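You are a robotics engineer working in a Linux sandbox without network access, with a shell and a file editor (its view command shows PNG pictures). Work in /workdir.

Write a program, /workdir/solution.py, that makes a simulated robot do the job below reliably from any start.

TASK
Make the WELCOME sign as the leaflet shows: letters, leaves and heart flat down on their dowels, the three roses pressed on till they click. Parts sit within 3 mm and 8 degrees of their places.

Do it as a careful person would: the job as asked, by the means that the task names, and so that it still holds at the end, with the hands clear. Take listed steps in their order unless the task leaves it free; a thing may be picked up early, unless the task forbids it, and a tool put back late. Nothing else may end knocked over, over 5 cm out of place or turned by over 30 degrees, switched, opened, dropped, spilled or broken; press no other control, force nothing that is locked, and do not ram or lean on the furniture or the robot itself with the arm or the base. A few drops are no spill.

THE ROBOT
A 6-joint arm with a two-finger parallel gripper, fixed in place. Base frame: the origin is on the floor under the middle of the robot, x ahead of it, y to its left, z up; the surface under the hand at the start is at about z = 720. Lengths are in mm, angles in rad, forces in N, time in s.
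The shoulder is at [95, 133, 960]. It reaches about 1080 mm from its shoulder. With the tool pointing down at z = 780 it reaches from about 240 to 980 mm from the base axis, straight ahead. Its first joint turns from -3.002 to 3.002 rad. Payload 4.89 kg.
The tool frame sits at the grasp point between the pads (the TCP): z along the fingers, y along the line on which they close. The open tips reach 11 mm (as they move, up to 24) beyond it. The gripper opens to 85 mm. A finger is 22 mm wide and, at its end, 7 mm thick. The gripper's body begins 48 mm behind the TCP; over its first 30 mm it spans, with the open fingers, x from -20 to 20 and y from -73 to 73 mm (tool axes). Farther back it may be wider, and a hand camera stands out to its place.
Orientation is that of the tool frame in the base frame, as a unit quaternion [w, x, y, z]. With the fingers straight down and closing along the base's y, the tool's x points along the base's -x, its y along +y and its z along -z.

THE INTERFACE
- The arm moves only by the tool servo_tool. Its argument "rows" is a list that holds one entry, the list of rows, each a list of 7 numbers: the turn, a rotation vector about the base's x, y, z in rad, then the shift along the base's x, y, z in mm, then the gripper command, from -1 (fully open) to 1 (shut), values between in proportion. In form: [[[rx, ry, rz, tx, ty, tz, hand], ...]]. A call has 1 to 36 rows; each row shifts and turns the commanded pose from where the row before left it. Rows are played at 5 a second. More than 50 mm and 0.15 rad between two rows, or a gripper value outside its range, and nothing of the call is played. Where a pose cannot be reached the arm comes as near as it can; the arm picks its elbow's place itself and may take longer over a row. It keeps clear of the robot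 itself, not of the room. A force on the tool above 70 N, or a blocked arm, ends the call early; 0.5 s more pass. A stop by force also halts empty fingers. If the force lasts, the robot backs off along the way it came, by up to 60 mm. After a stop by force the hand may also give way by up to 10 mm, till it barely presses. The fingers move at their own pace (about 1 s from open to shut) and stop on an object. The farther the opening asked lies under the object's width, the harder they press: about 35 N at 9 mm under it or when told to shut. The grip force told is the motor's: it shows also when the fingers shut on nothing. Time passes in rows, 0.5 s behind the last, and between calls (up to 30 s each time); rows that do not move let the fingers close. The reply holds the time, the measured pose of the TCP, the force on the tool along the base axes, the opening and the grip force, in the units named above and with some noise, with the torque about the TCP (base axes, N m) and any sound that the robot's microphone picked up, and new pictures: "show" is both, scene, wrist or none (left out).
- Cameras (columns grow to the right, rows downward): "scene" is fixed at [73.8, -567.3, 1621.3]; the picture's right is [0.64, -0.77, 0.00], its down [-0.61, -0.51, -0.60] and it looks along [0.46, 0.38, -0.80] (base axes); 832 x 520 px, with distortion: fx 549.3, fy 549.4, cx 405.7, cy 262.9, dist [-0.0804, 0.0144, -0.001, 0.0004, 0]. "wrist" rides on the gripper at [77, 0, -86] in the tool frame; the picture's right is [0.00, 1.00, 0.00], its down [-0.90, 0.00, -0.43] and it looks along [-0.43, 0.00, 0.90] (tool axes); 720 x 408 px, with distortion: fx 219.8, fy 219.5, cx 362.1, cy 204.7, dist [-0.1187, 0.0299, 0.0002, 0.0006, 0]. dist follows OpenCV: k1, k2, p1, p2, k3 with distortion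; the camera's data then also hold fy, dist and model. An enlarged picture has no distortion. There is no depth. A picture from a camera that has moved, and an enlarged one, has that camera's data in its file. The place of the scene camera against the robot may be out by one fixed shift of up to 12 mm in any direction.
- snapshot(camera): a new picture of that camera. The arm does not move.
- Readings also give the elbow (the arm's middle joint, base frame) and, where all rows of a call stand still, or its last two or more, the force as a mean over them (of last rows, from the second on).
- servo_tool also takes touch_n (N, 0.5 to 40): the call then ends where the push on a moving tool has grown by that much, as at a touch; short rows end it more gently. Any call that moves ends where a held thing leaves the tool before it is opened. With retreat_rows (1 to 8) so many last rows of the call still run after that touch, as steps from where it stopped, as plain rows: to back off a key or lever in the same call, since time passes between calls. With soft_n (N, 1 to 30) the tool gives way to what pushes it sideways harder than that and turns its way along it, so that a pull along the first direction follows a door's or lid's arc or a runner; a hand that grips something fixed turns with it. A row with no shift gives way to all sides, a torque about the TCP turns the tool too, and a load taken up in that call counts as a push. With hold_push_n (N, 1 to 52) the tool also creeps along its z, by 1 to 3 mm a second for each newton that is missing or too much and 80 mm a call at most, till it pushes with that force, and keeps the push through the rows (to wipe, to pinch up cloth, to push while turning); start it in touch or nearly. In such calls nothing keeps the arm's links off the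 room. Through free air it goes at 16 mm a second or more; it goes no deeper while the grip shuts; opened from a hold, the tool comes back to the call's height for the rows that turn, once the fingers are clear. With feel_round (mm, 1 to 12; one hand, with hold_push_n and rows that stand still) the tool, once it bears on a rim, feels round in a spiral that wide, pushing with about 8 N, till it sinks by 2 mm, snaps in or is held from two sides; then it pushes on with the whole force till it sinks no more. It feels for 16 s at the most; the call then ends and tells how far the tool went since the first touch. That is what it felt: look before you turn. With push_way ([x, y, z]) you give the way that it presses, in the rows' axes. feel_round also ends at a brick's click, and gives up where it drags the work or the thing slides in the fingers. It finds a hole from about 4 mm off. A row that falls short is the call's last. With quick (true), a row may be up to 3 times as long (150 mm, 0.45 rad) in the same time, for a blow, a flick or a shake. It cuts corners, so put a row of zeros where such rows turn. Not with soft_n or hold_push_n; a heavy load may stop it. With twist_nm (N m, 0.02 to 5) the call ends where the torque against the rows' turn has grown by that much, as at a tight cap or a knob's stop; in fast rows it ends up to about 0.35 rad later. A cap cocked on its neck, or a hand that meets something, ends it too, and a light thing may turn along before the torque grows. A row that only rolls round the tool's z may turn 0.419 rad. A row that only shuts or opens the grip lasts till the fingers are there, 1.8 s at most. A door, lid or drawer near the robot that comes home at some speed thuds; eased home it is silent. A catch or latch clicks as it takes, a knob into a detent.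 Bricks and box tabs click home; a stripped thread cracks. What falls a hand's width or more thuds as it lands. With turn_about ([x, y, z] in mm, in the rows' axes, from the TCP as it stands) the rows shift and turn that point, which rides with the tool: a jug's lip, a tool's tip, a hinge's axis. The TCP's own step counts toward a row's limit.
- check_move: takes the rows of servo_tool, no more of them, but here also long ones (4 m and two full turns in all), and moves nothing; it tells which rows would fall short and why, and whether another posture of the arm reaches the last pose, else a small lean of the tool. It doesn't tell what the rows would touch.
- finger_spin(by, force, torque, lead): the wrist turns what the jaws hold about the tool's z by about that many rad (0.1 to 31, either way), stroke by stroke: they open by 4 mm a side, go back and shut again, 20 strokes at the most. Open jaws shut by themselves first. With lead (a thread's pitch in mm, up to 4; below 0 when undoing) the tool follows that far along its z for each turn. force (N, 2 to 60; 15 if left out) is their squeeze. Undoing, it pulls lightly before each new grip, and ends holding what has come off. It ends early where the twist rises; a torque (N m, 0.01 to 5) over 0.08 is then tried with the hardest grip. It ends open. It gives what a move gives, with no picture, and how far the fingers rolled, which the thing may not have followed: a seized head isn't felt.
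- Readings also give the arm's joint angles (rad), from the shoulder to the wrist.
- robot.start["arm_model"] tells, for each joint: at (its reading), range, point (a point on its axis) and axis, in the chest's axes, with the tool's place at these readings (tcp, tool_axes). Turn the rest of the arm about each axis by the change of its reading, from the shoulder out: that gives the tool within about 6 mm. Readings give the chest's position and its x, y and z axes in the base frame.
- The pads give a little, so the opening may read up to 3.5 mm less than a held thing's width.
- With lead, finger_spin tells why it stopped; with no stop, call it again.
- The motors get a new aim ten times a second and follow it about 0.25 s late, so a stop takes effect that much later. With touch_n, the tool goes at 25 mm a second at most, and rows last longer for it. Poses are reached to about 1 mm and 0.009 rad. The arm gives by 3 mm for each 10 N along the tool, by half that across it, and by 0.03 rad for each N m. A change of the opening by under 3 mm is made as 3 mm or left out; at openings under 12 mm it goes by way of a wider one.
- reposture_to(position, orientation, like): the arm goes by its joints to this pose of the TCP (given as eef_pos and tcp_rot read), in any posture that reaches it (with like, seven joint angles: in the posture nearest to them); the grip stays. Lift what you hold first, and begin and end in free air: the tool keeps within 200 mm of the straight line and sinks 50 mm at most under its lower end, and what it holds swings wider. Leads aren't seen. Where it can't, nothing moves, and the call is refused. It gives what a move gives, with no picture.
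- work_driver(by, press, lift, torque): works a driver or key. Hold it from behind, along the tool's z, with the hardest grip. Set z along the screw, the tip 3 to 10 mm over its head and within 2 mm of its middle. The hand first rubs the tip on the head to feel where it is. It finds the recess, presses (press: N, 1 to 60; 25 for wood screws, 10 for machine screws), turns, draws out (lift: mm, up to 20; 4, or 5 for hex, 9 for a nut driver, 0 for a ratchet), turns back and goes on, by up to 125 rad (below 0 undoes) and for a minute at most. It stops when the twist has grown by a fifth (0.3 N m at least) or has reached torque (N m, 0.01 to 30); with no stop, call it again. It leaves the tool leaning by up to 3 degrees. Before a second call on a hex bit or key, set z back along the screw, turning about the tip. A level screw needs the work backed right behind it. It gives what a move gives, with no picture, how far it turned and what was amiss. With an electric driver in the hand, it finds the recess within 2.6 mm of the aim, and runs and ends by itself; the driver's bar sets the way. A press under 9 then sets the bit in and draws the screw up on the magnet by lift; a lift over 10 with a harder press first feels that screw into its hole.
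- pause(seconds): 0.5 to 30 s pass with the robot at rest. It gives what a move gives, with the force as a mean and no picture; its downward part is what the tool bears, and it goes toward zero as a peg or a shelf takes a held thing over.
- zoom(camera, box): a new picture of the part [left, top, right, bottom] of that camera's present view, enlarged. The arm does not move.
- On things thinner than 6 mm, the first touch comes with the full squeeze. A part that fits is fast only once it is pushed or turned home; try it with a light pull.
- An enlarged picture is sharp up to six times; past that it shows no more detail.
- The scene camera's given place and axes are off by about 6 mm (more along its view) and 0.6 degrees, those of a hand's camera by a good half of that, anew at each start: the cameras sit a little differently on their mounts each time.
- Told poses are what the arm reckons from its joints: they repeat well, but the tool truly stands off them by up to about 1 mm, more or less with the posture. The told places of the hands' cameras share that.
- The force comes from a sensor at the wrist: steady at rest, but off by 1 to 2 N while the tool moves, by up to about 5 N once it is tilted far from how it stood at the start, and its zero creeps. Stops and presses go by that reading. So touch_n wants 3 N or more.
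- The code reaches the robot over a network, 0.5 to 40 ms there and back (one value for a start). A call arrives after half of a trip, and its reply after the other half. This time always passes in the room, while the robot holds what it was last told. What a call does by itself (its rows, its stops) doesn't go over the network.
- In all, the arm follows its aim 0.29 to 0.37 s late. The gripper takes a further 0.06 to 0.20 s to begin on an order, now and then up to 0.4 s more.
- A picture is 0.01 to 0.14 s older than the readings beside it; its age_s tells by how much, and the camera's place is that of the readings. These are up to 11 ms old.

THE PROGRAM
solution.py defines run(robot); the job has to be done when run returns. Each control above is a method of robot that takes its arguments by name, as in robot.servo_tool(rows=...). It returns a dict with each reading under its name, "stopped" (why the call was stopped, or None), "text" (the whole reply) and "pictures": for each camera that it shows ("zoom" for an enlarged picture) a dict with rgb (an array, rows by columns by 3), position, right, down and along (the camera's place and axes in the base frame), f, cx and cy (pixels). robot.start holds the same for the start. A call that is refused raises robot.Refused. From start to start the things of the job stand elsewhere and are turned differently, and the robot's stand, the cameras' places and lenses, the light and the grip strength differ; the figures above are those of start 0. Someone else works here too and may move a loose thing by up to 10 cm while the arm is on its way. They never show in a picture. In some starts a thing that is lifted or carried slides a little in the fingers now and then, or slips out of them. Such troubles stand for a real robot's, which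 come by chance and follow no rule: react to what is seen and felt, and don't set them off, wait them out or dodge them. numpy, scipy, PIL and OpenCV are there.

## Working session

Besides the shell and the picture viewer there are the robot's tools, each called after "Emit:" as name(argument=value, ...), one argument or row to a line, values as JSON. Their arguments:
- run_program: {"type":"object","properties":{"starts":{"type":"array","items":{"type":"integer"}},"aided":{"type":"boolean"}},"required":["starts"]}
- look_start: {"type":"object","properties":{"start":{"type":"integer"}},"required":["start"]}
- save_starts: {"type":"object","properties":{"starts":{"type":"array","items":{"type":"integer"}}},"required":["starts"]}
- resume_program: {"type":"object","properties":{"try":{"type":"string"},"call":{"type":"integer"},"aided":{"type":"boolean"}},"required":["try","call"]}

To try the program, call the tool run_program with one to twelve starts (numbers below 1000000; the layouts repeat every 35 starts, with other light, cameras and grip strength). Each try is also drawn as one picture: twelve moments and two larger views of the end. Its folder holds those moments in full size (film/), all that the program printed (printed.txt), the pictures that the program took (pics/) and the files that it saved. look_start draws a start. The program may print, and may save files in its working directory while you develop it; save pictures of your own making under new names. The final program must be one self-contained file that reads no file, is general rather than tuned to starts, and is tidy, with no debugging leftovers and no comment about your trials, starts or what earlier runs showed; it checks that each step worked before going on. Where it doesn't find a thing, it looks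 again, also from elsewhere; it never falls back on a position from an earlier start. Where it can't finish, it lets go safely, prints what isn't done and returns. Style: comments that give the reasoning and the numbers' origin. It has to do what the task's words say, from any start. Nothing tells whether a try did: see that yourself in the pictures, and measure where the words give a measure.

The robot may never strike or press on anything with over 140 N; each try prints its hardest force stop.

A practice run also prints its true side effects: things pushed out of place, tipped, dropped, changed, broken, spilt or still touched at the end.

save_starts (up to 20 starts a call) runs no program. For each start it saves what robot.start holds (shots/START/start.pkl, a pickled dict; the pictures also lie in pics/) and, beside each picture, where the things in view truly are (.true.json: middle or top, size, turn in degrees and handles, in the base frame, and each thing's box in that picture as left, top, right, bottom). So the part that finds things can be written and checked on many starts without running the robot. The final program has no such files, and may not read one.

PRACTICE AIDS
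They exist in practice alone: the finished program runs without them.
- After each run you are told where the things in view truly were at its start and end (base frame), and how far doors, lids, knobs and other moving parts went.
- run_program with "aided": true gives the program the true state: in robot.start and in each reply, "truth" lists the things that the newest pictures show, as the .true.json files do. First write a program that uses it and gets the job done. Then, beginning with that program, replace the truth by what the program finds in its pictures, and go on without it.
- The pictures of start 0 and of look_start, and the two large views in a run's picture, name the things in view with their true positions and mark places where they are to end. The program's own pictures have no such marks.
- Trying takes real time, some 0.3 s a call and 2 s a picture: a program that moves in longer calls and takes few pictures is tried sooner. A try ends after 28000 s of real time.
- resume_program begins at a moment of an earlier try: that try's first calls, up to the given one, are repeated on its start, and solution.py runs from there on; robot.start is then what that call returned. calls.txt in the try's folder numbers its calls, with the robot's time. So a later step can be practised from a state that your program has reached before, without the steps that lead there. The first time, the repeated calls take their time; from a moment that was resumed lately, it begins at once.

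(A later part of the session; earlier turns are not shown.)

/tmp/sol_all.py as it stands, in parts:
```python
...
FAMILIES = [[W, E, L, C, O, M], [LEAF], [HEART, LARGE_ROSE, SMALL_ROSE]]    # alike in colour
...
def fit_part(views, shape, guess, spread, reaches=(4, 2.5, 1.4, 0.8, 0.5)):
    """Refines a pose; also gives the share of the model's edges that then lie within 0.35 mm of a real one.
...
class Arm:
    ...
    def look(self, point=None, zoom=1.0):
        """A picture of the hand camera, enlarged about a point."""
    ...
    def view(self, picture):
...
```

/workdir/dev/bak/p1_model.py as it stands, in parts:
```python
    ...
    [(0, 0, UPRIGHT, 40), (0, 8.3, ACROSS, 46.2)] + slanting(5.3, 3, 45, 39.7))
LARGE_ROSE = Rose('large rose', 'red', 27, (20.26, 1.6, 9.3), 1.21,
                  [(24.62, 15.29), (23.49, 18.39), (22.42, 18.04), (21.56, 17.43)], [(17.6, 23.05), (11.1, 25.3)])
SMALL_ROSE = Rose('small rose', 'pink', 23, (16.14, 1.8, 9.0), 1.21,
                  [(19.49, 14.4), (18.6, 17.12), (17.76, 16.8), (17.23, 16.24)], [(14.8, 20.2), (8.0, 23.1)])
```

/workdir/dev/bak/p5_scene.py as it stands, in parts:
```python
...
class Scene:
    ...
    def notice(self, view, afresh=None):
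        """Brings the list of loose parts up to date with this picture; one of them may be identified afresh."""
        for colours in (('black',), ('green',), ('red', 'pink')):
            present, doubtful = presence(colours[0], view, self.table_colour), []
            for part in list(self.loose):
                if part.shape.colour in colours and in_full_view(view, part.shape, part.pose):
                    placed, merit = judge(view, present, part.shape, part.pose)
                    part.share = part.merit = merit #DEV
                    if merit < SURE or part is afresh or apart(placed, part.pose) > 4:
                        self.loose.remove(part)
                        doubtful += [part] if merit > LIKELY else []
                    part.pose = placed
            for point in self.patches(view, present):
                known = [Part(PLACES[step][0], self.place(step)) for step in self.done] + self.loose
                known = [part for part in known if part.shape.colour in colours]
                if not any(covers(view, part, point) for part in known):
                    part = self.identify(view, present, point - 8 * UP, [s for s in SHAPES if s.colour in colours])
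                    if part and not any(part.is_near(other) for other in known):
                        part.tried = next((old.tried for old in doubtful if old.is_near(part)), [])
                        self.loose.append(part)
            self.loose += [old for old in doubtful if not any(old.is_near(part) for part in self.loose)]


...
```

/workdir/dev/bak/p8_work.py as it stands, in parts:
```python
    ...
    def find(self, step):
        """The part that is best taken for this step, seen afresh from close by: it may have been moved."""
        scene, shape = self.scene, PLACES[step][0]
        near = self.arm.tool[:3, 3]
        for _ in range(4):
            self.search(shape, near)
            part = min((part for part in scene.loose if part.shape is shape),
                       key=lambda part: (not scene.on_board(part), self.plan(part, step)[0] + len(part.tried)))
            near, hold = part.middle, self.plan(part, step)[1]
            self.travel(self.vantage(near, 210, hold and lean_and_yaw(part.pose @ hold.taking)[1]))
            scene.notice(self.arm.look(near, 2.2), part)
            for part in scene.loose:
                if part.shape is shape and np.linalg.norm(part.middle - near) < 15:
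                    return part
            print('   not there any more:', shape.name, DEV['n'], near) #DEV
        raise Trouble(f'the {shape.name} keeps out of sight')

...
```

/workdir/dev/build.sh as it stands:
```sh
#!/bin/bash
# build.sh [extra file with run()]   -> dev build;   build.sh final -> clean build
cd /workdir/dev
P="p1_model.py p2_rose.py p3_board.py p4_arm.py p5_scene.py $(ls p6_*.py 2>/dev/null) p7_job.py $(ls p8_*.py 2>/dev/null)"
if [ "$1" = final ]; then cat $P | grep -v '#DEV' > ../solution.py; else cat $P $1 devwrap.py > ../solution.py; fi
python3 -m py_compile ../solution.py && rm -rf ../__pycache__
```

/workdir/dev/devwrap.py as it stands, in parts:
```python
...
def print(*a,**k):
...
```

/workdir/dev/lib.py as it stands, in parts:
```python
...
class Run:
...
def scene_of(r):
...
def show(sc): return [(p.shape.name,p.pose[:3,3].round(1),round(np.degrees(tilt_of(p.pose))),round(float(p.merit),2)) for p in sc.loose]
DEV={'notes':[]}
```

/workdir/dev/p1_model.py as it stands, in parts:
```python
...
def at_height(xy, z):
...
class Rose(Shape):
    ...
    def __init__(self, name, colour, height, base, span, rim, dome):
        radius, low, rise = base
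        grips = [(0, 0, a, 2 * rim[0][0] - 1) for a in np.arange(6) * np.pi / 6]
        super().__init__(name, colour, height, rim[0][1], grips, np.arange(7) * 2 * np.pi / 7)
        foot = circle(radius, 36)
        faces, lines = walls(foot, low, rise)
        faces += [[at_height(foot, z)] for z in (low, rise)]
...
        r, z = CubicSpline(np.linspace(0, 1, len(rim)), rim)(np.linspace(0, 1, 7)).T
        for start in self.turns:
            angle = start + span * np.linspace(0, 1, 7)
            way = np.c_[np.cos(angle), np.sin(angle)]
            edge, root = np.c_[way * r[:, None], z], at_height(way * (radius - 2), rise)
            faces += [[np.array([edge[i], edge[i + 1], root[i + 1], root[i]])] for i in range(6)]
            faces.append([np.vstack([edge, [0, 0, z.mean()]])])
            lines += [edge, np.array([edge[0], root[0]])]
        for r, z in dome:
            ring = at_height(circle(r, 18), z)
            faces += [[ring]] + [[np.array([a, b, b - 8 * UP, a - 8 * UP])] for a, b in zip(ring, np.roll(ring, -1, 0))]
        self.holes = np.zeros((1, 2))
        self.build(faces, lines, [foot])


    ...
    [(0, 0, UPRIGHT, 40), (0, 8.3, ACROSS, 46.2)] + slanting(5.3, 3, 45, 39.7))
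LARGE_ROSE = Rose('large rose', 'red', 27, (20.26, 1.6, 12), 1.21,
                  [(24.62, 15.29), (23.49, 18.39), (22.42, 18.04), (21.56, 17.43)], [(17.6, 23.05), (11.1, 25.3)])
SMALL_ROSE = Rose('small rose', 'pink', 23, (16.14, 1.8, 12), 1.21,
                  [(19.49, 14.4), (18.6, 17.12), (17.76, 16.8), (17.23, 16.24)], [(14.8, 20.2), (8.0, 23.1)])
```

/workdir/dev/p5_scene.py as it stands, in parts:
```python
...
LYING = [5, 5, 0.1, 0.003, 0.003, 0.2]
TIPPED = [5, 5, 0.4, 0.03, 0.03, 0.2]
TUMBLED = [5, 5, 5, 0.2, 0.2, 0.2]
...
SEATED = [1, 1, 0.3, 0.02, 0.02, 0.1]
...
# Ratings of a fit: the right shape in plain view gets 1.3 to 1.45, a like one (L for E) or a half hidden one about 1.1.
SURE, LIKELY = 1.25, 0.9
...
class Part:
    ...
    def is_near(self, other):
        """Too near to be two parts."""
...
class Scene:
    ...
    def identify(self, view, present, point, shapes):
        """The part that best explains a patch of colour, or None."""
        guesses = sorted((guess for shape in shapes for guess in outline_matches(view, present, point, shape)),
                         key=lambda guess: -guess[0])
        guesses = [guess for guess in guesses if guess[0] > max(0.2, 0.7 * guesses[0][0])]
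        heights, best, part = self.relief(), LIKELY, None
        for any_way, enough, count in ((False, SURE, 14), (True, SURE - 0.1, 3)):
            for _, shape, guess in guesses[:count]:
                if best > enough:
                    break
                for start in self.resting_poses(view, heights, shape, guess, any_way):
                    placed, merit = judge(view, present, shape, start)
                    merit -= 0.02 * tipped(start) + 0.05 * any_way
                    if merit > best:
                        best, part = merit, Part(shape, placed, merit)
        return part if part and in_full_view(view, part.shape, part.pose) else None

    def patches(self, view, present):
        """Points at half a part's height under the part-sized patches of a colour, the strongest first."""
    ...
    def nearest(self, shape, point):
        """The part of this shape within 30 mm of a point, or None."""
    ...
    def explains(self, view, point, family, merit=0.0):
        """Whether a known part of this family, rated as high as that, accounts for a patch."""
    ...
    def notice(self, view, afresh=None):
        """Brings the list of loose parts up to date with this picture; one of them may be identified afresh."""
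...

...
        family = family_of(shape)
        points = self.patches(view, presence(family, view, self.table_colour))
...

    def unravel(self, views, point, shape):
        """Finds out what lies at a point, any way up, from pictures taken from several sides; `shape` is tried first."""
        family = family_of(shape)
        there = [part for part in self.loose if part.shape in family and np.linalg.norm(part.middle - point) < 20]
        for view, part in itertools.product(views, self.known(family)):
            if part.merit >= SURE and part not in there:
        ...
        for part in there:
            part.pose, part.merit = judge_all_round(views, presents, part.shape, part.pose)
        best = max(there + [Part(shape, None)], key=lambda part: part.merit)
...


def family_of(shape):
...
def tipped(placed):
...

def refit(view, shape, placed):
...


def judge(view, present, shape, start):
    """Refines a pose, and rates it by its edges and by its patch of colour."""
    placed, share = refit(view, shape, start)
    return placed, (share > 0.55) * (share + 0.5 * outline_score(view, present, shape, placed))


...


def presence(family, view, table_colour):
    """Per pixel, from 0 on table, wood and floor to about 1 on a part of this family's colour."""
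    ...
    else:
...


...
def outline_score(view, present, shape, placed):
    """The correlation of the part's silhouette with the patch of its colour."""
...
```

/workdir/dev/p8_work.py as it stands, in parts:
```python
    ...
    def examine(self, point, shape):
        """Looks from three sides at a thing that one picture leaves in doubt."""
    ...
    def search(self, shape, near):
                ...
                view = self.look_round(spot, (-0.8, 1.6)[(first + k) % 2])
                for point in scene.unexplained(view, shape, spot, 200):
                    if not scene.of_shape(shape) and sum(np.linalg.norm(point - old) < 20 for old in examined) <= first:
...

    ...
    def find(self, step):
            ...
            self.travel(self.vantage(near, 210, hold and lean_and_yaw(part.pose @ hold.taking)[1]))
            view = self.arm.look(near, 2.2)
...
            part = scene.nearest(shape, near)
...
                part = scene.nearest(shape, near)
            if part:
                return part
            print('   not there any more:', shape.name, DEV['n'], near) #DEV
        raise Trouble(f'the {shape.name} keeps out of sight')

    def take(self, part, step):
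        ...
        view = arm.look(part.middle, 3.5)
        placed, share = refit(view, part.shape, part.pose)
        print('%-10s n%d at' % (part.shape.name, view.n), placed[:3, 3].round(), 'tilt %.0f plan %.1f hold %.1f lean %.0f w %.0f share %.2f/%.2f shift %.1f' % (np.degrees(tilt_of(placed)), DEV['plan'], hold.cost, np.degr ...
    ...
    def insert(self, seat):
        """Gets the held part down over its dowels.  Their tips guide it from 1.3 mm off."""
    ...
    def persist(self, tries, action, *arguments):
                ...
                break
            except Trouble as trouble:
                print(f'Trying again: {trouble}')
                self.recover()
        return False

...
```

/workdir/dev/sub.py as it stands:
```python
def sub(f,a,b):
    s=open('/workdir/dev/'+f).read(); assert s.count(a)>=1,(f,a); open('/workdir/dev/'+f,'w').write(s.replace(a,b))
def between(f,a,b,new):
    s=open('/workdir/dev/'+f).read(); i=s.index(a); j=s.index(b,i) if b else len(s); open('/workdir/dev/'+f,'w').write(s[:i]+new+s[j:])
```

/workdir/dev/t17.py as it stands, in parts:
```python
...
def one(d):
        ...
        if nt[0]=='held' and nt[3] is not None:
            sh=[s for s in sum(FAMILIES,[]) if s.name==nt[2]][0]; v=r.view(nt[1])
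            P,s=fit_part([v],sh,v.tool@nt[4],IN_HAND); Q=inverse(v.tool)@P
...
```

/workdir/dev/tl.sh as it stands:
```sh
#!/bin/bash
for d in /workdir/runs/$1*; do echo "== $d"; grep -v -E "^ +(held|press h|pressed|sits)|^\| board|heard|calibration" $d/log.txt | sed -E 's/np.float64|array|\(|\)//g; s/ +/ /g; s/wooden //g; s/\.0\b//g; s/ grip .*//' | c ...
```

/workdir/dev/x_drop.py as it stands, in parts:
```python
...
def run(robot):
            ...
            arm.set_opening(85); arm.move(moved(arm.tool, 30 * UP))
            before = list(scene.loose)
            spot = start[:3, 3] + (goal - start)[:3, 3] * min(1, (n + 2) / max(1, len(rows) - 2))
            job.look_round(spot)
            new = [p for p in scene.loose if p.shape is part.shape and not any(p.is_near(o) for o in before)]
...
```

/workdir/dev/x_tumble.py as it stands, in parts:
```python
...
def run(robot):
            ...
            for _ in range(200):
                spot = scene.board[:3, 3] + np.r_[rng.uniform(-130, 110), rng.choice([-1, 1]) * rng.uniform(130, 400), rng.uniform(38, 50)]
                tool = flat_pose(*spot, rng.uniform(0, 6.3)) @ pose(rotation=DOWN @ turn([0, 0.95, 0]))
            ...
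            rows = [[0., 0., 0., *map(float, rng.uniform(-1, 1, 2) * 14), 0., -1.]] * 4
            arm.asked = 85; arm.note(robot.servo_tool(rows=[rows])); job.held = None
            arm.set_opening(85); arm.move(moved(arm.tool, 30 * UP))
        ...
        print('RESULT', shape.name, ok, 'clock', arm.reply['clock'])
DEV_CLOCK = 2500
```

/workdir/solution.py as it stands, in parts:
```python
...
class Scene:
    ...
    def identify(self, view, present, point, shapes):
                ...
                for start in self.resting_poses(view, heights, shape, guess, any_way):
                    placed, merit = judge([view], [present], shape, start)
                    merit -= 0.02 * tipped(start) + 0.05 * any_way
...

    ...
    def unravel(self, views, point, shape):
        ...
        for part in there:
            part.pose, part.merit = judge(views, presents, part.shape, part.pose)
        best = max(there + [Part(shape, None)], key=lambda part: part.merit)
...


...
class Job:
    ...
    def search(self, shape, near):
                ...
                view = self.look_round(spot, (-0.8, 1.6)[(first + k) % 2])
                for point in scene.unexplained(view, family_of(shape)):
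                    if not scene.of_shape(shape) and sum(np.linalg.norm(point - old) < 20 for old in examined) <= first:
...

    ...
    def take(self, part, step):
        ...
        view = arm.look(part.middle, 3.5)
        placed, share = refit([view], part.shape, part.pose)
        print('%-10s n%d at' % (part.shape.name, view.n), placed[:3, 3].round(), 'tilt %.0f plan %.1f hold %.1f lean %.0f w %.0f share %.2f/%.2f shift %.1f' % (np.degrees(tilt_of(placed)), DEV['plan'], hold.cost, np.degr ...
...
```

```bash
cd /workdir/dev && grep -n "def tumbled_matches" -A6 p5_scene.py | head -8; cat > /tmp/e4.py <<'E'
import sys; sys.path.insert(0,'/workdir/dev')
from sub import sub, between
sub('p1_model.py','''        faces += [[at_height(foot, z)] for z in (low, rise)]
''','''        faces += [[at_height(foot, z)] for z in (low, rise)]
        lines += [np.array([[*point, low], [*point, rise]]) for point in foot]      # its flanks, seen from the side
''')
sub('p1_model.py','(20.26, 1.6, 9.3)','(20.26, 1.6, 12)')
sub('p1_model.py','(16.14, 1.8, 9.0)','(16.14, 1.8, 12)')
between('p5_scene.py','def refit(','def presence(','''def refit(view, shape, placed):
    """One picture hardly tells a part's height, so that is left nearly as it is."""
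    return fit_part([view], shape, placed, TIPPED if tipped(placed) else LYING, FROM_AFAR)


def judge(view, present, shape, start):
    """Refines a pose, and rates it by its edges and by its patch of colour."""
    placed, share = refit(view, shape, start)
    return placed, (share > 0.55) * (share + 0.5 * outline_score(view, present, shape, placed))


def judge_all_round(views, presents, shape, start):
    """The same from several sides.  The arm's own error differs between them, so each rates the pose alone."""
    placed = fit_part(views, shape, start, TUMBLED, FROM_AFAR)[0]
    return placed, np.median([judge(view, present, shape, placed)[1] for view, present in zip(views, presents)])


''')
sub('p5_scene.py','judge([view], [present], ','judge(view, present, ')
sub('p5_scene.py','= judge(views, presents, ','= judge_all_round(views, presents, ')
sub('p5_scene.py','# Ratings of a fit:','FROM_AFAR = (6, 4, 2.5, 1.4, 0.8, 0.5)      # how far edges are sought, round by round\n# Ratings of a fit:')
f='p8_work.py'
sub(f,'refit([view], part.shape','refit(view, part.shape')
between(f,"            scene.notice(self.arm.look(near, 2.2), part)","            print('   not there","""            view = self.arm.look(near, 2.2)
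            scene.notice(view, part)
            part = scene.nearest(shape, near)
            if scene.unexplained(view, shape, near, 25) or part and (part.upset or part.tried):
                self.examine(part.middle if part else near, shape)
                part = scene.nearest(shape, near)
            if part:
                return part
""")
sub(f,"scene.unexplained(view, family_of(shape)):","scene.unexplained(view, shape, spot, 200):")
between('p5_scene.py','    def unexplained(','    def unravel(','''    def unexplained(self, view, shape, spot, reach):
        """The patches of this shape's colour about a spot that no part accounts for beyond doubt, the nearest first."""
        family = family_of(shape)
        points = self.patches(view, presence(family, view, self.table_colour))
        found = sorted((np.linalg.norm(point[:2] - spot[:2]), *point) for point in points
                       if not self.explains(view, point, family, SURE))
        return [np.array(point) for distance, *point in found if distance < reach]

''')
sub('t17.py','[s for s in SHAPES if','[s for s in sum(FAMILIES,[]) if')
sub('t17.py','Pool(6)','Pool(2)')
E
python3 /tmp/e4.py && timeout 550 python3 t17.py 011 | cut -c1-330
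```

```text
440:def tumbled_matches(views, presents, point, shape):
441-    """The best poses for a shape that lies any way up near a point.
442-
443-    A first, coarse round settles how high the thing lies, and so how large it looks.
444-    The turns of the second are about 8 degrees apart.
445-    """
446-    def misses(shift):
(10, [(0.77), (1.8), 'letter E', 63), (0.82), 0.18), 'leaf', 254), (0.84), 0.21), 'leaf', 209)], [(0.77), (1.8), 'letter E', 63), (0.94), 0.33), 'large rose', 360), (0.95), 0.26), 'letter L', 81)], 0.15), [(0.81), 1, 71), (0.83), 9, 262), (0.89), 3, 108)], [(0.22), 2, 71), (0.3), 3, 90)])
(11, [(0.78), 0.07), 'letter L', 82), (0.83), 0.12), 'leaf', 215), (0.88), 0.09), 'letter E', 63)], [(0.89), 0.36), 'leaf', 233), (0.95), 0.35), 'letter E', 156), (0.96), 0.34), 'leaf', 252)], 0.13), [(0.85), 7, 187), (0.86), 12, 278), (0.87), 3, 109)], [0.0, 15, 314), (0.23), 2, 72)])
(12, [(0.76), 0.21), 'leaf', 209), (0.82), 0.23), 'leaf', 228), (0.83), 0.07), 'letter L', 82)], [(0.88), 0.43), 'leaf', 246), (0.92), 0.28), 'large rose', 319), (0.82), 0.23), 'leaf', 228)], 0.135), [(0.78), 3, 108), (0.85), 7, 181), (0.88), 11, 254)], [(0.3), 2, 72)])
(13, [(0.62), 0.76), 'leaf', 245), (0.85), 0.21), 'leaf', 209), (0.87), 0.04), 'letter M', 136)], [(0.62), 0.76), 'leaf', 245), (0.92), 0.55), 'small rose', 344), (0.97), 0.28), 'large rose', 299)], 0.12), [(0.86), 12, 271), (0.89), 9, 217), (0.92), 7, 181)], [0.0, 16, 307)])
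(14, [(0.77), 0.07), 'letter E', 63), (0.78), 0.09), 'letter L', 81), (0.8), 0.2), 'leaf', 243)], [(0.8), 0.2), 'leaf', 243), (0.83), 0.17), 'leaf', 207), (0.95), 0.17), 'heart', 279)], 0.1), [(0.89), 1, 71), (0.89), 3, 107), (0.9), 4, 125)], [0.0, 15, 306), (0.28), 3, 89)])
(15, [(0.66), (1.27), 'letter E', 63), (0.79), 0.08), 'letter L', 81), (0.81), 0.06), 'letter E', 155)], [(0.66), (1.27), 'letter E', 63), (0.99), 0.47), 'small rose', 367), (0.95), 0.27), 'large rose', 321)], 0.155), [(0.88), 3, 108), (0.89), 6, 163), (0.9), 1, 71)], [(0.18), 6, 145), (0.2), 2, 71), (0.25), 3, 89)])
(16, [(0.79), 0.07), 'letter L', 88), (0.79), 0.12), 'leaf', 218), (0.87), 0.02), 'letter E', 63)], [((1.0), 0.7), 'leaf', 267), ((1.0), 0.51), 'leaf', 254), (0.96), 0.2), 'letter E', 162)], 0.11), [(0.85), 9, 226), (0.89), 10, 244), (0.91), 0, 53)], [0.0, 15, 384)])
(17, [(0.79), 0.06), 'letter E', 156), (0.81), 0.18), 'letter E', 64), (0.84), 0.16), 'leaf', 211)], [(0.81), 0.18), 'letter E', 64), ((1.0), 0.18), 'small rose', 349), (0.84), 0.16), 'leaf', 211)], 0.13), [(0.84), 9, 219), (0.88), 2, 92), (0.91), 1, 73)], [0.0, 15, 312), (0.23), 2, 73)])
(18, [(0.78), 0.07), 'letter L', 82), (0.83), 0.15), 'leaf', 241), (0.85), 0.15), 'leaf', 205)], [((1.0), 0.31), 'small rose', 340), ((1.0), 0.22), 'small rose', 358), (0.87), 0.2), 'letter E', 64)], 0.14), [(0.92), 7, 195), (0.92), 8, 213), (0.93), 1, 72)], [0.0, 15, 322), (0.26), 4, 110), (0.28), 2, 72), (0.28), 3, 90)])
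(7, [(0.83), 0.12), 'leaf', 208), (0.84), 0.14), 'leaf', 244), (0.89), 0.02), 'letter E', 154)], [(0.98), 0.24), 'small rose', 325), (0.96), 0.23), 'leaf', 262), (0.98), 0.22), 'large rose', 299)], 0.12), [(0.85), 12, 271), (0.89), 1, 71), (0.89), 3, 107)], [0.0, 15, 307), (0.25), 2, 71)])
(8, [(0.79), 0.02), 'letter E', 154), (0.85), 0.17), 'leaf', 246), (0.86), 0.16), 'leaf', 210)], [(0.97), 0.23), 'small rose', 318), (0.97), 0.23), 'small rose', 336), (0.89), 0.2), 'leaf', 264)], 0.14), [(0.82), 1, 72), (0.82), 6, 163), (0.86), 9, 218)], [0.0, 15, 308), (0.4), 2, 72)])
(9, [(0.8), 0.09), 'letter E', 63), (0.8), 0.31), 'leaf', 261), (0.81), 0.1), 'letter L', 81)], [(0.8), 0.31), 'leaf', 261), (0.97), 0.2), 'small rose', 343), (0.99), 0.17), 'small rose', 317)], 0.1), [(0.83), 3, 107), (0.85), 9, 215), (0.86), 1, 71)], [])
```

```bash
cd /workdir/dev && timeout 560 python3 t18.py 011 | cut -c1-260
```

```text
10 17 32s missing [] sr(1.35,tilt 0); sr(1.29,tilt 0); BAD letter E 1.08 d[-0.4 -0.1  2. ] yaw1 tilt 8/0; BAD letter L!=wooden letter e 1.14 d[-0.1  0.8  0.5] yaw1 tilt 0/0
11 17 31s missing [] BAD leaf 1.40 d[-1.1  2.2 -2. ] yaw1 tilt 20/20; sr(1.34,tilt 0); sr(1.37,tilt 23)
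12 17 29s missing [] sr(1.36,tilt 0); sr(1.39,tilt 0); letter E 1.20; letter E 1.15
13 17 36s missing [] sr(1.35,tilt 0); BAD leaf 1.01 d[-0.1  0.3 -2.1] yaw2 tilt 28/40; sr(1.40,tilt 0)
14 17 20s missing [] sr(1.32,tilt 0); sr(1.36,tilt 21)
15 17 31s missing [] sr(1.29,tilt 0); sr(1.25,tilt 0); letter L 1.20
16 17 41s missing [] BAD leaf 1.36 d[ 3.1 -0.6 -0.6] yaw-3 tilt 23/24; sr(1.39,tilt 0); sr(1.37,tilt 0); BAD letter C 1.40 d[-1.9  2.3  0. ] yaw-1 tilt 0/0; BAD letter W 1.37 d[-2.4  1.7 -0. ] yaw-1 tilt 0/0; BAD letter E 1.27 d[-3.   3.1  1.7] yaw-2 tilt 18/1
17 17 28s missing [] sr(1.33,tilt 0); sr(1.39,tilt 0); BAD letter L 1.29 d[0.9 1.  2.5] yaw0 tilt 18/17
18 17 27s missing [] sr(1.41,tilt 0); sr(1.38,tilt 0); letter E 1.18
7 17 31s missing [] sr(1.29,tilt 0); sr(1.38,tilt 0)
8 17 30s missing [] sr(1.27,tilt 0); sr(1.41,tilt 0)
9 17 35s missing [] sr(1.34,tilt 0); sr(1.36,tilt 0); BAD leaf 1.34 d[ 0.3 -0.6 -0.4] yaw-0 tilt 31/39; letter E 1.10; BAD letter E 1.13 d[-0.4 -0.   1. ] yaw0 tilt 7/0
```

```bash
cd /workdir/runs; grep -h "held n63 " 011_start10/log.txt 011_start15/log.txt | cut -c1-90; grep -h "held n245" 011_start13/log.txt | cut -c1-90; for s in 9 10 13 16; do grep -h "^survey" 011_start$s/log.txt | sed 's/np.float64//g'; done; cd ../dev; cat > t24.py <<'E'
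from t21 import *
import time
# the cases in which the finder looped: is an unexplained patch flagged in the close look?
for pat,ns,S in [('013_start42',(332,336,340,351),SMALL_ROSE),('013_start43',(304,308,312,323),LARGE_ROSE)]:
    r=Run(pat); vs=[r.view(n) for n in ns]
    near=np.array([862,125,735.]) if S is SMALL_ROSE else np.array([875,-274,737.])
    for v in vs:
        sc=scene_of(r); sc.notice(v); print(v.n,[x for x in show(sc) if 'rose' in x[0]],sc.unexplained(v,S,near,25))
    t=time.time(); sc.unravel(vs[:3],near,S); print(time.time()-t)
E
python3 t24.py
```

```text
     held n63 share 0.84 d [-1.1  0.4  0.7] [-0.2  3.1  0.7] | board n64 [0.93 0.9  0.55] 
     held n63 share 0.88 d [-1.1 -0.1  0.7] [ 0.1  2.7 -0.1] | board n64 [0.95 0.9  0.49] 
     held n245 share 0.94 d [ 0.1  1.9 -2.1] [10.8 -0.2 -2.1] | board n246 [0.87 0.92 0.85
survey 17 [('er E', (1.1)), ('er E', (1.13))] mats 2 leaflet True
survey 17 [('er E', (1.07)), ('er L', (1.14))] mats 2 leaflet True
survey 17 [('leaf', (0.96))] mats 2 leaflet True
survey 17 [('er M', (1.23))] mats 2 leaflet True
332 [] [array([863.48, 126.6 , 727.53])]
336 [] [array([864.39, 124.07, 727.53])]
340 [] [array([862.41, 124.74, 727.53])]
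351 [] [array([864.7 , 126.05, 727.53])]
   unravel n340 [862. 125. 735.] [] -> small rose 1.26 (array([863.1, 125.8, 729.4]), 177)
5.174020051956177
304 [] [array([ 874.7 , -275.63,  728.11])]
308 [] [array([ 875.64, -275.25,  728.11])]
312 [] [array([ 874.67, -276.27,  728.11])]
323 [] [array([ 874.21, -275.47,  728.11])]
   unravel n312 [ 875. -274.  737.] [] -> large rose 1.34 (array([ 874.7, -275.1,  734.7]), 179)
5.460177659988403
```

```bash
cd /workdir/dev && python3 - <<'E'
import sys; sys.path.insert(0,'/workdir/dev')
from sub import sub, between
sub('p8_work.py','''            except Trouble as trouble:
                print(f'Trying again: {trouble}')
''','''            except Exception as trouble:        # a fit that breaks down on one picture is trouble like any other
                print(f'Trying again: {trouble}')
                if not isinstance(trouble, Trouble): print(_tb.format_exc()) #DEV
''')
sub('x_tumble.py',"            arm.asked = 85;","            before = list(scene.loose)\n            scene.of_shape = lambda s: [p for p in scene.loose if p.shape is s and not any(p.is_near(o) for o in before)]\n            arm.asked = 85;")
sub('x_tumble.py',"        if ok:\n","        scene.__dict__.pop('of_shape', None)\n        if ok:\n")
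sub('x_tumble.py',"rng.uniform(-130, 110), rng.choice","rng.uniform(-70, 110), rng.choice")
sub('x_tumble.py',"DEV_CLOCK = 2500","DEV_CLOCK = 1900")
E
./build.sh x_tumble.py
```

```text
(no output)
```

Emit:
run_program(
  starts=[44,46,47,48,49,50],
  aided=true,
)

```text
start 44: the program ran to its end; ended at 1086 s after 517 calls; force stops 0; side effects: none; picture: runs/014_start44/film.png
truly, at the start (base frame, mm): round sign board middle [619.0, -203.0, 735.0], turned -91.0 degrees; wooden letter w middle [605.0, 37.0, 736.0], turned -95.0 degrees; wooden letter e middle [448.0, 139.0, 732.0], turned 172.0 degrees; wooden letter l middle [643.0, 205.0, 736.0], turned -46.0 degrees; wooden letter c middle [825.0, 82.0, 727.0], turned 134.0 degrees; wooden letter o middle [526.0, 96.0, 736.0], turned 133.0 degrees; wooden letter m middle [539.0, 237.0, 733.0], turned -121.0 degrees; wooden letter e middle [734.0, 142.0, 736.0], turned -16.0 degrees; wooden leaf middle [759.0, -459.0, 735.0], turned -44.0 degrees; wooden leaf middle [481.0, -620.0, 733.0], turned -94.0 degrees; wooden leaf middle [742.0, -547.0, 735.0], turned 98.0 degrees; wooden leaf middle [625.0, -462.0, 735.0], turned -90.0 degrees; wooden leaf middle [571.0, -704.0, 726.0], turned 110.0 degrees; wooden leaf middle [436.0, -551.0, 726.0], turned -36.0 degrees; wooden heart middle [662.0, 121.0, 735.0], turned -82.0 degrees; large rose middle [649.0, -535.0, 742.0], turned -173.0 degrees
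truly, at the end (base frame, mm): round sign board middle [618.0, -203.0, 735.0], turned -91.0 degrees; wooden letter w middle [620.0, -65.0, 748.0], turned -90.0 degrees; wooden letter e middle [448.0, 139.0, 732.0], turned 172.0 degrees; wooden letter l middle [619.0, -156.0, 748.0], turned -91.0 degrees; wooden letter c middle [825.0, 82.0, 727.0], turned 134.0 degrees; wooden letter o middle [526.0, 96.0, 736.0], turned 133.0 degrees; wooden letter m middle [539.0, 237.0, 733.0], turned -121.0 degrees; wooden leaf middle [708.0, -92.0, 747.0], turned -67.0 degrees; wooden leaf middle [481.0, -620.0, 732.0], turned -94.0 degrees; wooden leaf middle [742.0, -547.0, 735.0], turned 98.0 degrees; wooden leaf middle [625.0, -462.0, 735.0], turned -91.0 degrees; wooden leaf middle [571.0, -704.0, 726.0], turned 110.0 degrees; wooden leaf middle [436.0, -551.0, 726.0], turned -36.0 degrees; wooden heart middle [506.0, -201.0, 747.0], turned 89.0 degrees; large rose middle [736.0, -204.0, 755.0], turned 116.0 degrees; small rose middle [725.0, -146.0, 753.0], turned 157.0 degrees
real 1571 cpu 245 calls 517 pics 154 clock 1086.2 done 7

start 46: the program ran to its end; ended at 1130 s after 493 calls; force stops 0; side effects: none; picture: runs/014_start46/film.png
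truly, at the start (base frame, mm): round sign board middle [790.0, -15.0, 735.0], turned -90.0 degrees; wooden letter w middle [755.0, 237.0, 736.0], turned -95.0 degrees; wooden letter e middle [889.0, 411.0, 736.0], turned 30.0 degrees; wooden letter l middle [820.0, 363.0, 736.0], turned 12.0 degrees; wooden letter c middle [764.0, 451.0, 727.0], turned -73.0 degrees; wooden letter o middle [626.0, 375.0, 736.0], turned -25.0 degrees; wooden letter m middle [755.0, 383.0, 736.0], turned -93.0 degrees; wooden letter e middle [879.0, 211.0, 736.0], turned -65.0 degrees; wooden leaf middle [897.0, -238.0, 735.0], turned 4.0 degrees; wooden leaf middle [966.0, -344.0, 726.0], turned -176.0 degrees; wooden leaf middle [621.0, -466.0, 731.0], turned -137.0 degrees; wooden leaf middle [755.0, -267.0, 735.0], turned -91.0 degrees; wooden leaf middle [889.0, -430.0, 735.0], turned -95.0 degrees; wooden leaf middle [749.0, -495.0, 726.0], turned 121.0 degrees; wooden heart middle [756.0, 310.0, 735.0], turned -92.0 degrees; large rose middle [792.0, -333.0, 742.0], turned -1.0 degrees
truly, at the end (base frame, mm): round sign board middle [790.0, -15.0, 735.0], turned -90.0 degrees; wooden letter w middle [755.0, 237.0, 736.0], turned -95.0 degrees; wooden letter e middle [889.0, 411.0, 736.0], turned 30.0 degrees; wooden letter l middle [790.0, 31.0, 748.0], turned -90.0 degrees; wooden letter c middle [790.0, -12.0, 748.0], turned -90.0 degrees; wooden letter o middle [626.0, 375.0, 736.0], turned -25.0 degrees; wooden letter m middle [755.0, 383.0, 736.0], turned -93.0 degrees; wooden letter e middle [879.0, 211.0, 736.0], turned -65.0 degrees; wooden leaf middle [897.0, -238.0, 735.0], turned 4.0 degrees; wooden leaf middle [966.0, -344.0, 726.0], turned -176.0 degrees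; wooden leaf middle [621.0, -466.0, 731.0], turned -137.0 degrees; wooden leaf middle [754.0, -267.0, 735.0], turned -92.0 degrees; wooden leaf middle [889.0, -430.0, 735.0], turned -96.0 degrees; wooden leaf middle [878.0, 97.0, 747.0], turned -66.0 degrees; wooden heart middle [678.0, -15.0, 747.0], turned -90.0 degrees; large rose middle [908.0, -15.0, 755.0], turned 116.0 degrees
real 1636 cpu 258 calls 493 pics 139 clock 1130.4 done 7

start 47: the program ran to its end; ended at 1901 s after 386 calls; force stops 0; side effects: none; picture: runs/014_start47/film.png
truly, at the start (base frame, mm): round sign board middle [690.0, -215.0, 735.0], turned -90.0 degrees; wooden letter w middle [674.0, 34.0, 736.0], turned -23.0 degrees; wooden letter e middle [763.0, 248.0, 727.0], turned -86.0 degrees; wooden letter l middle [533.0, 184.0, 736.0], turned 12.0 degrees; wooden letter c middle [818.0, 83.0, 732.0], turned 137.0 degrees; wooden letter o middle [563.0, 109.0, 736.0], turned 84.0 degrees; wooden letter m middle [664.0, 227.0, 734.0], turned 98.0 degrees; wooden letter e middle [785.0, 188.0, 736.0], turned 108.0 degrees; wooden leaf middle [867.0, -463.0, 726.0], turned 155.0 degrees; wooden leaf middle [627.0, -667.0, 731.0], turned 117.0 degrees; wooden leaf middle [502.0, -439.0, 732.0], turned -3.0 degrees; wooden leaf middle [719.0, -503.0, 735.0], turned -9.0 degrees; wooden leaf middle [494.0, -615.0, 726.0], turned -110.0 degrees; wooden leaf middle [857.0, -615.0, 726.0], turned -158.0 degrees; wooden heart middle [656.0, 110.0, 735.0], turned -92.0 degrees; large rose middle [655.0, -540.0, 742.0], turned 0.0 degrees
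truly, at the end (base frame, mm): round sign board middle [690.0, -215.0, 735.0], turned -90.0 degrees; wooden letter w middle [674.0, 34.0, 736.0], turned -23.0 degrees; wooden letter e middle [763.0, 248.0, 727.0], turned -86.0 degrees; wooden letter l middle [728.0, -23.0, 736.0], turned 175.0 degrees; wooden letter c middle [818.0, 83.0, 732.0], turned 137.0 degrees; wooden letter o middle [563.0, 109.0, 736.0], turned 84.0 degrees; wooden letter m middle [664.0, 227.0, 734.0], turned 98.0 degrees; wooden letter e middle [785.0, 188.0, 736.0], turned 108.0 degrees; wooden leaf middle [867.0, -463.0, 726.0], turned 155.0 degrees; wooden leaf middle [627.0, -667.0, 731.0], turned 117.0 degrees; wooden leaf middle [502.0, -439.0, 732.0], turned -3.0 degrees; wooden leaf middle [719.0, -503.0, 735.0], turned -9.0 degrees; wooden leaf middle [494.0, -615.0, 726.0], turned -110.0 degrees; wooden leaf middle [857.0, -615.0, 726.0], turned -158.0 degrees; wooden heart middle [656.0, 110.0, 735.0], turned -92.0 degrees; large rose middle [655.0, -540.0, 742.0], turned 0.0 degrees
DEV LIMIT
real 4562 cpu 2874 calls 386 pics 191 clock 1867.7 done 0

start 48: the program ran to its end; ended at 1030 s after 465 calls; force stops 0; side effects: none; picture: runs/014_start48/film.png
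truly, at the start (base frame, mm): round sign board middle [758.0, -73.0, 735.0], turned -91.0 degrees; wooden letter w middle [739.0, 199.0, 736.0], turned -96.0 degrees; wooden letter e middle [616.0, 292.0, 736.0], turned 75.0 degrees; wooden letter l middle [754.0, 338.0, 736.0], turned 14.0 degrees; wooden letter c middle [826.0, 198.0, 736.0], turned 101.0 degrees; wooden letter o middle [655.0, 227.0, 736.0], turned -104.0 degrees; wooden letter m middle [648.0, 369.0, 736.0], turned -161.0 degrees; wooden letter e middle [959.0, 214.0, 727.0], turned 74.0 degrees; wooden leaf middle [826.0, -343.0, 735.0], turned 44.0 degrees; wooden leaf middle [673.0, -544.0, 726.0], turned -20.0 degrees; wooden leaf middle [900.0, -417.0, 733.0], turned -94.0 degrees; wooden leaf middle [819.0, -405.0, 735.0], turned -160.0 degrees; wooden leaf middle [593.0, -354.0, 726.0], turned 110.0 degrees; wooden leaf middle [605.0, -438.0, 732.0], turned -24.0 degrees; wooden heart middle [741.0, 272.0, 735.0], turned -93.0 degrees; large rose middle [727.0, -389.0, 742.0], turned -48.0 degrees
truly, at the end (base frame, mm): round sign board middle [758.0, -73.0, 735.0], turned -91.0 degrees; wooden letter e middle [761.0, 14.0, 748.0], turned -91.0 degrees; wooden letter l middle [759.0, -26.0, 748.0], turned -91.0 degrees; wooden letter c middle [826.0, 198.0, 736.0], turned 101.0 degrees; wooden letter m middle [648.0, 369.0, 736.0], turned -161.0 degrees; wooden leaf middle [826.0, -343.0, 735.0], turned 43.0 degrees; wooden leaf middle [848.0, 37.0, 747.0], turned -67.0 degrees; wooden leaf middle [906.0, -420.0, 731.0], turned -106.0 degrees; wooden leaf middle [819.0, -405.0, 735.0], turned -160.0 degrees; wooden leaf middle [593.0, -354.0, 726.0], turned 110.0 degrees;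 wooden leaf middle [605.0, -438.0, 732.0], turned -24.0 degrees; wooden heart middle [646.0, -70.0, 747.0], turned 89.0 degrees; large rose middle [876.0, -75.0, 755.0], turned -90.0 degrees; small rose middle [866.0, -17.0, 753.0], turned 114.0 degrees; small rose middle [863.0, -133.0, 753.0], turned 63.0 degrees; sign leaflet middle [1097.0, -67.0, 853.0], turned -81.0 degrees
real 1544 cpu 276 calls 465 pics 134 clock 1029.7 done 7

start 49: the program ran to its end; ended at 1200 s after 552 calls; force stops 0; side effects: none; picture: runs/014_start49/film.png
truly, at the start (base frame, mm): round sign board middle [686.0, -60.0, 735.0], turned -89.0 degrees; wooden letter w middle [665.0, 196.0, 736.0], turned -91.0 degrees; wooden letter e middle [774.0, 282.0, 736.0], turned 101.0 degrees; wooden letter l middle [504.0, 317.0, 733.0], turned 111.0 degrees; wooden letter c middle [581.0, 372.0, 736.0], turned -83.0 degrees; wooden letter o middle [581.0, 219.0, 736.0], turned 121.0 degrees; wooden letter m middle [872.0, 345.0, 727.0], turned -7.0 degrees; wooden letter e middle [860.0, 219.0, 727.0], turned 149.0 degrees; wooden leaf middle [788.0, -319.0, 735.0], turned -95.0 degrees; wooden leaf middle [509.0, -550.0, 726.0], turned 144.0 degrees; wooden leaf middle [593.0, -599.0, 726.0], turned 56.0 degrees; wooden leaf middle [629.0, -314.0, 735.0], turned -8.0 degrees; wooden leaf middle [712.0, -583.0, 726.0], turned -116.0 degrees; wooden leaf middle [848.0, -473.0, 726.0], turned 86.0 degrees; wooden heart middle [661.0, 269.0, 735.0], turned -88.0 degrees; large rose middle [624.0, -400.0, 742.0], turned 10.0 degrees
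truly, at the end (base frame, mm): round sign board middle [686.0, -60.0, 735.0], turned -89.0 degrees; wooden letter w middle [685.0, 79.0, 748.0], turned -89.0 degrees; wooden letter e middle [773.0, 284.0, 736.0], turned 101.0 degrees; wooden letter l middle [686.0, -13.0, 748.0], turned -89.0 degrees; wooden letter c middle [581.0, 372.0, 736.0], turned -83.0 degrees; wooden letter o middle [581.0, 219.0, 736.0], turned 121.0 degrees; wooden letter m middle [872.0, 345.0, 727.0], turned -7.0 degrees; wooden letter e middle [860.0, 219.0, 727.0], turned 149.0 degrees; wooden leaf middle [788.0, -319.0, 735.0], turned -95.0 degrees; wooden leaf middle [509.0, -550.0, 726.0], turned 144.0 degrees; wooden leaf middle [593.0, -599.0, 726.0], turned 56.0 degrees; wooden leaf middle [705.0, -406.0, 741.0], turned -63.0 degrees; wooden leaf middle [712.0, -583.0, 726.0], turned -116.0 degrees; wooden leaf middle [848.0, -473.0, 726.0], turned 86.0 degrees; wooden heart middle [574.0, -61.0, 747.0], turned 91.0 degrees; large rose middle [804.0, -58.0, 755.0], turned -138.0 degrees
real 1636 cpu 267 calls 552 pics 155 clock 1199.7 done 6

start 50: the program ran to its end; ended at 1931 s after 362 calls; force stops 0; side effects: none; picture: runs/014_start50/film.png
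truly, at the start (base frame, mm): round sign board middle [659.0, -62.0, 735.0], turned -89.0 degrees; wooden letter w middle [669.0, 192.0, 736.0], turned -104.0 degrees; wooden letter e middle [777.0, 280.0, 736.0], turned 129.0 degrees; wooden letter l middle [502.0, 292.0, 733.0], turned 68.0 degrees; wooden letter c middle [493.0, 181.0, 732.0], turned 158.0 degrees; wooden letter o middle [565.0, 187.0, 736.0], turned -89.0 degrees; wooden letter m middle [927.0, 351.0, 727.0], turned 93.0 degrees; wooden letter e middle [594.0, 346.0, 736.0], turned 5.0 degrees; wooden leaf middle [809.0, -370.0, 731.0], turned -146.0 degrees; wooden leaf middle [596.0, -587.0, 726.0], turned -129.0 degrees; wooden leaf middle [680.0, -570.0, 726.0], turned 71.0 degrees; wooden leaf middle [655.0, -317.0, 735.0], turned -91.0 degrees; wooden leaf middle [531.0, -456.0, 735.0], turned 2.0 degrees; wooden leaf middle [465.0, -425.0, 726.0], turned 57.0 degrees; wooden heart middle [651.0, 270.0, 735.0], turned -169.0 degrees; large rose middle [655.0, -390.0, 742.0], turned 0.0 degrees
truly, at the end (base frame, mm): round sign board middle [659.0, -62.0, 735.0], turned -89.0 degrees; wooden letter w middle [669.0, 192.0, 736.0], turned -104.0 degrees; wooden letter e middle [777.0, 280.0, 736.0], turned 129.0 degrees; wooden letter l middle [676.0, 143.0, 736.0], turned -177.0 degrees; wooden letter c middle [493.0, 181.0, 732.0], turned 158.0 degrees; wooden letter o middle [565.0, 187.0, 736.0], turned -89.0 degrees; wooden letter m middle [927.0, 351.0, 727.0], turned 93.0 degrees; wooden letter e middle [594.0, 346.0, 736.0], turned 5.0 degrees; wooden leaf middle [809.0, -370.0, 731.0], turned -146.0 degrees; wooden leaf middle [680.0, -570.0, 726.0], turned 71.0 degrees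; wooden leaf middle [655.0, -317.0, 735.0], turned -91.0 degrees; wooden heart middle [651.0, 270.0, 735.0], turned -169.0 degrees; large rose middle [655.0, -390.0, 742.0], turned 0.0 degrees; small rose middle [598.0, -457.0, 741.0], turned -120.0 degrees; small rose middle [791.0, -546.0, 732.0], turned -170.0 degrees; letter board middle [655.0, 260.0, 724.0], turned -90.0 degrees
DEV LIMIT
real 4770 cpu 3068 calls 362 pics 180 clock 1898.3 done 0
```

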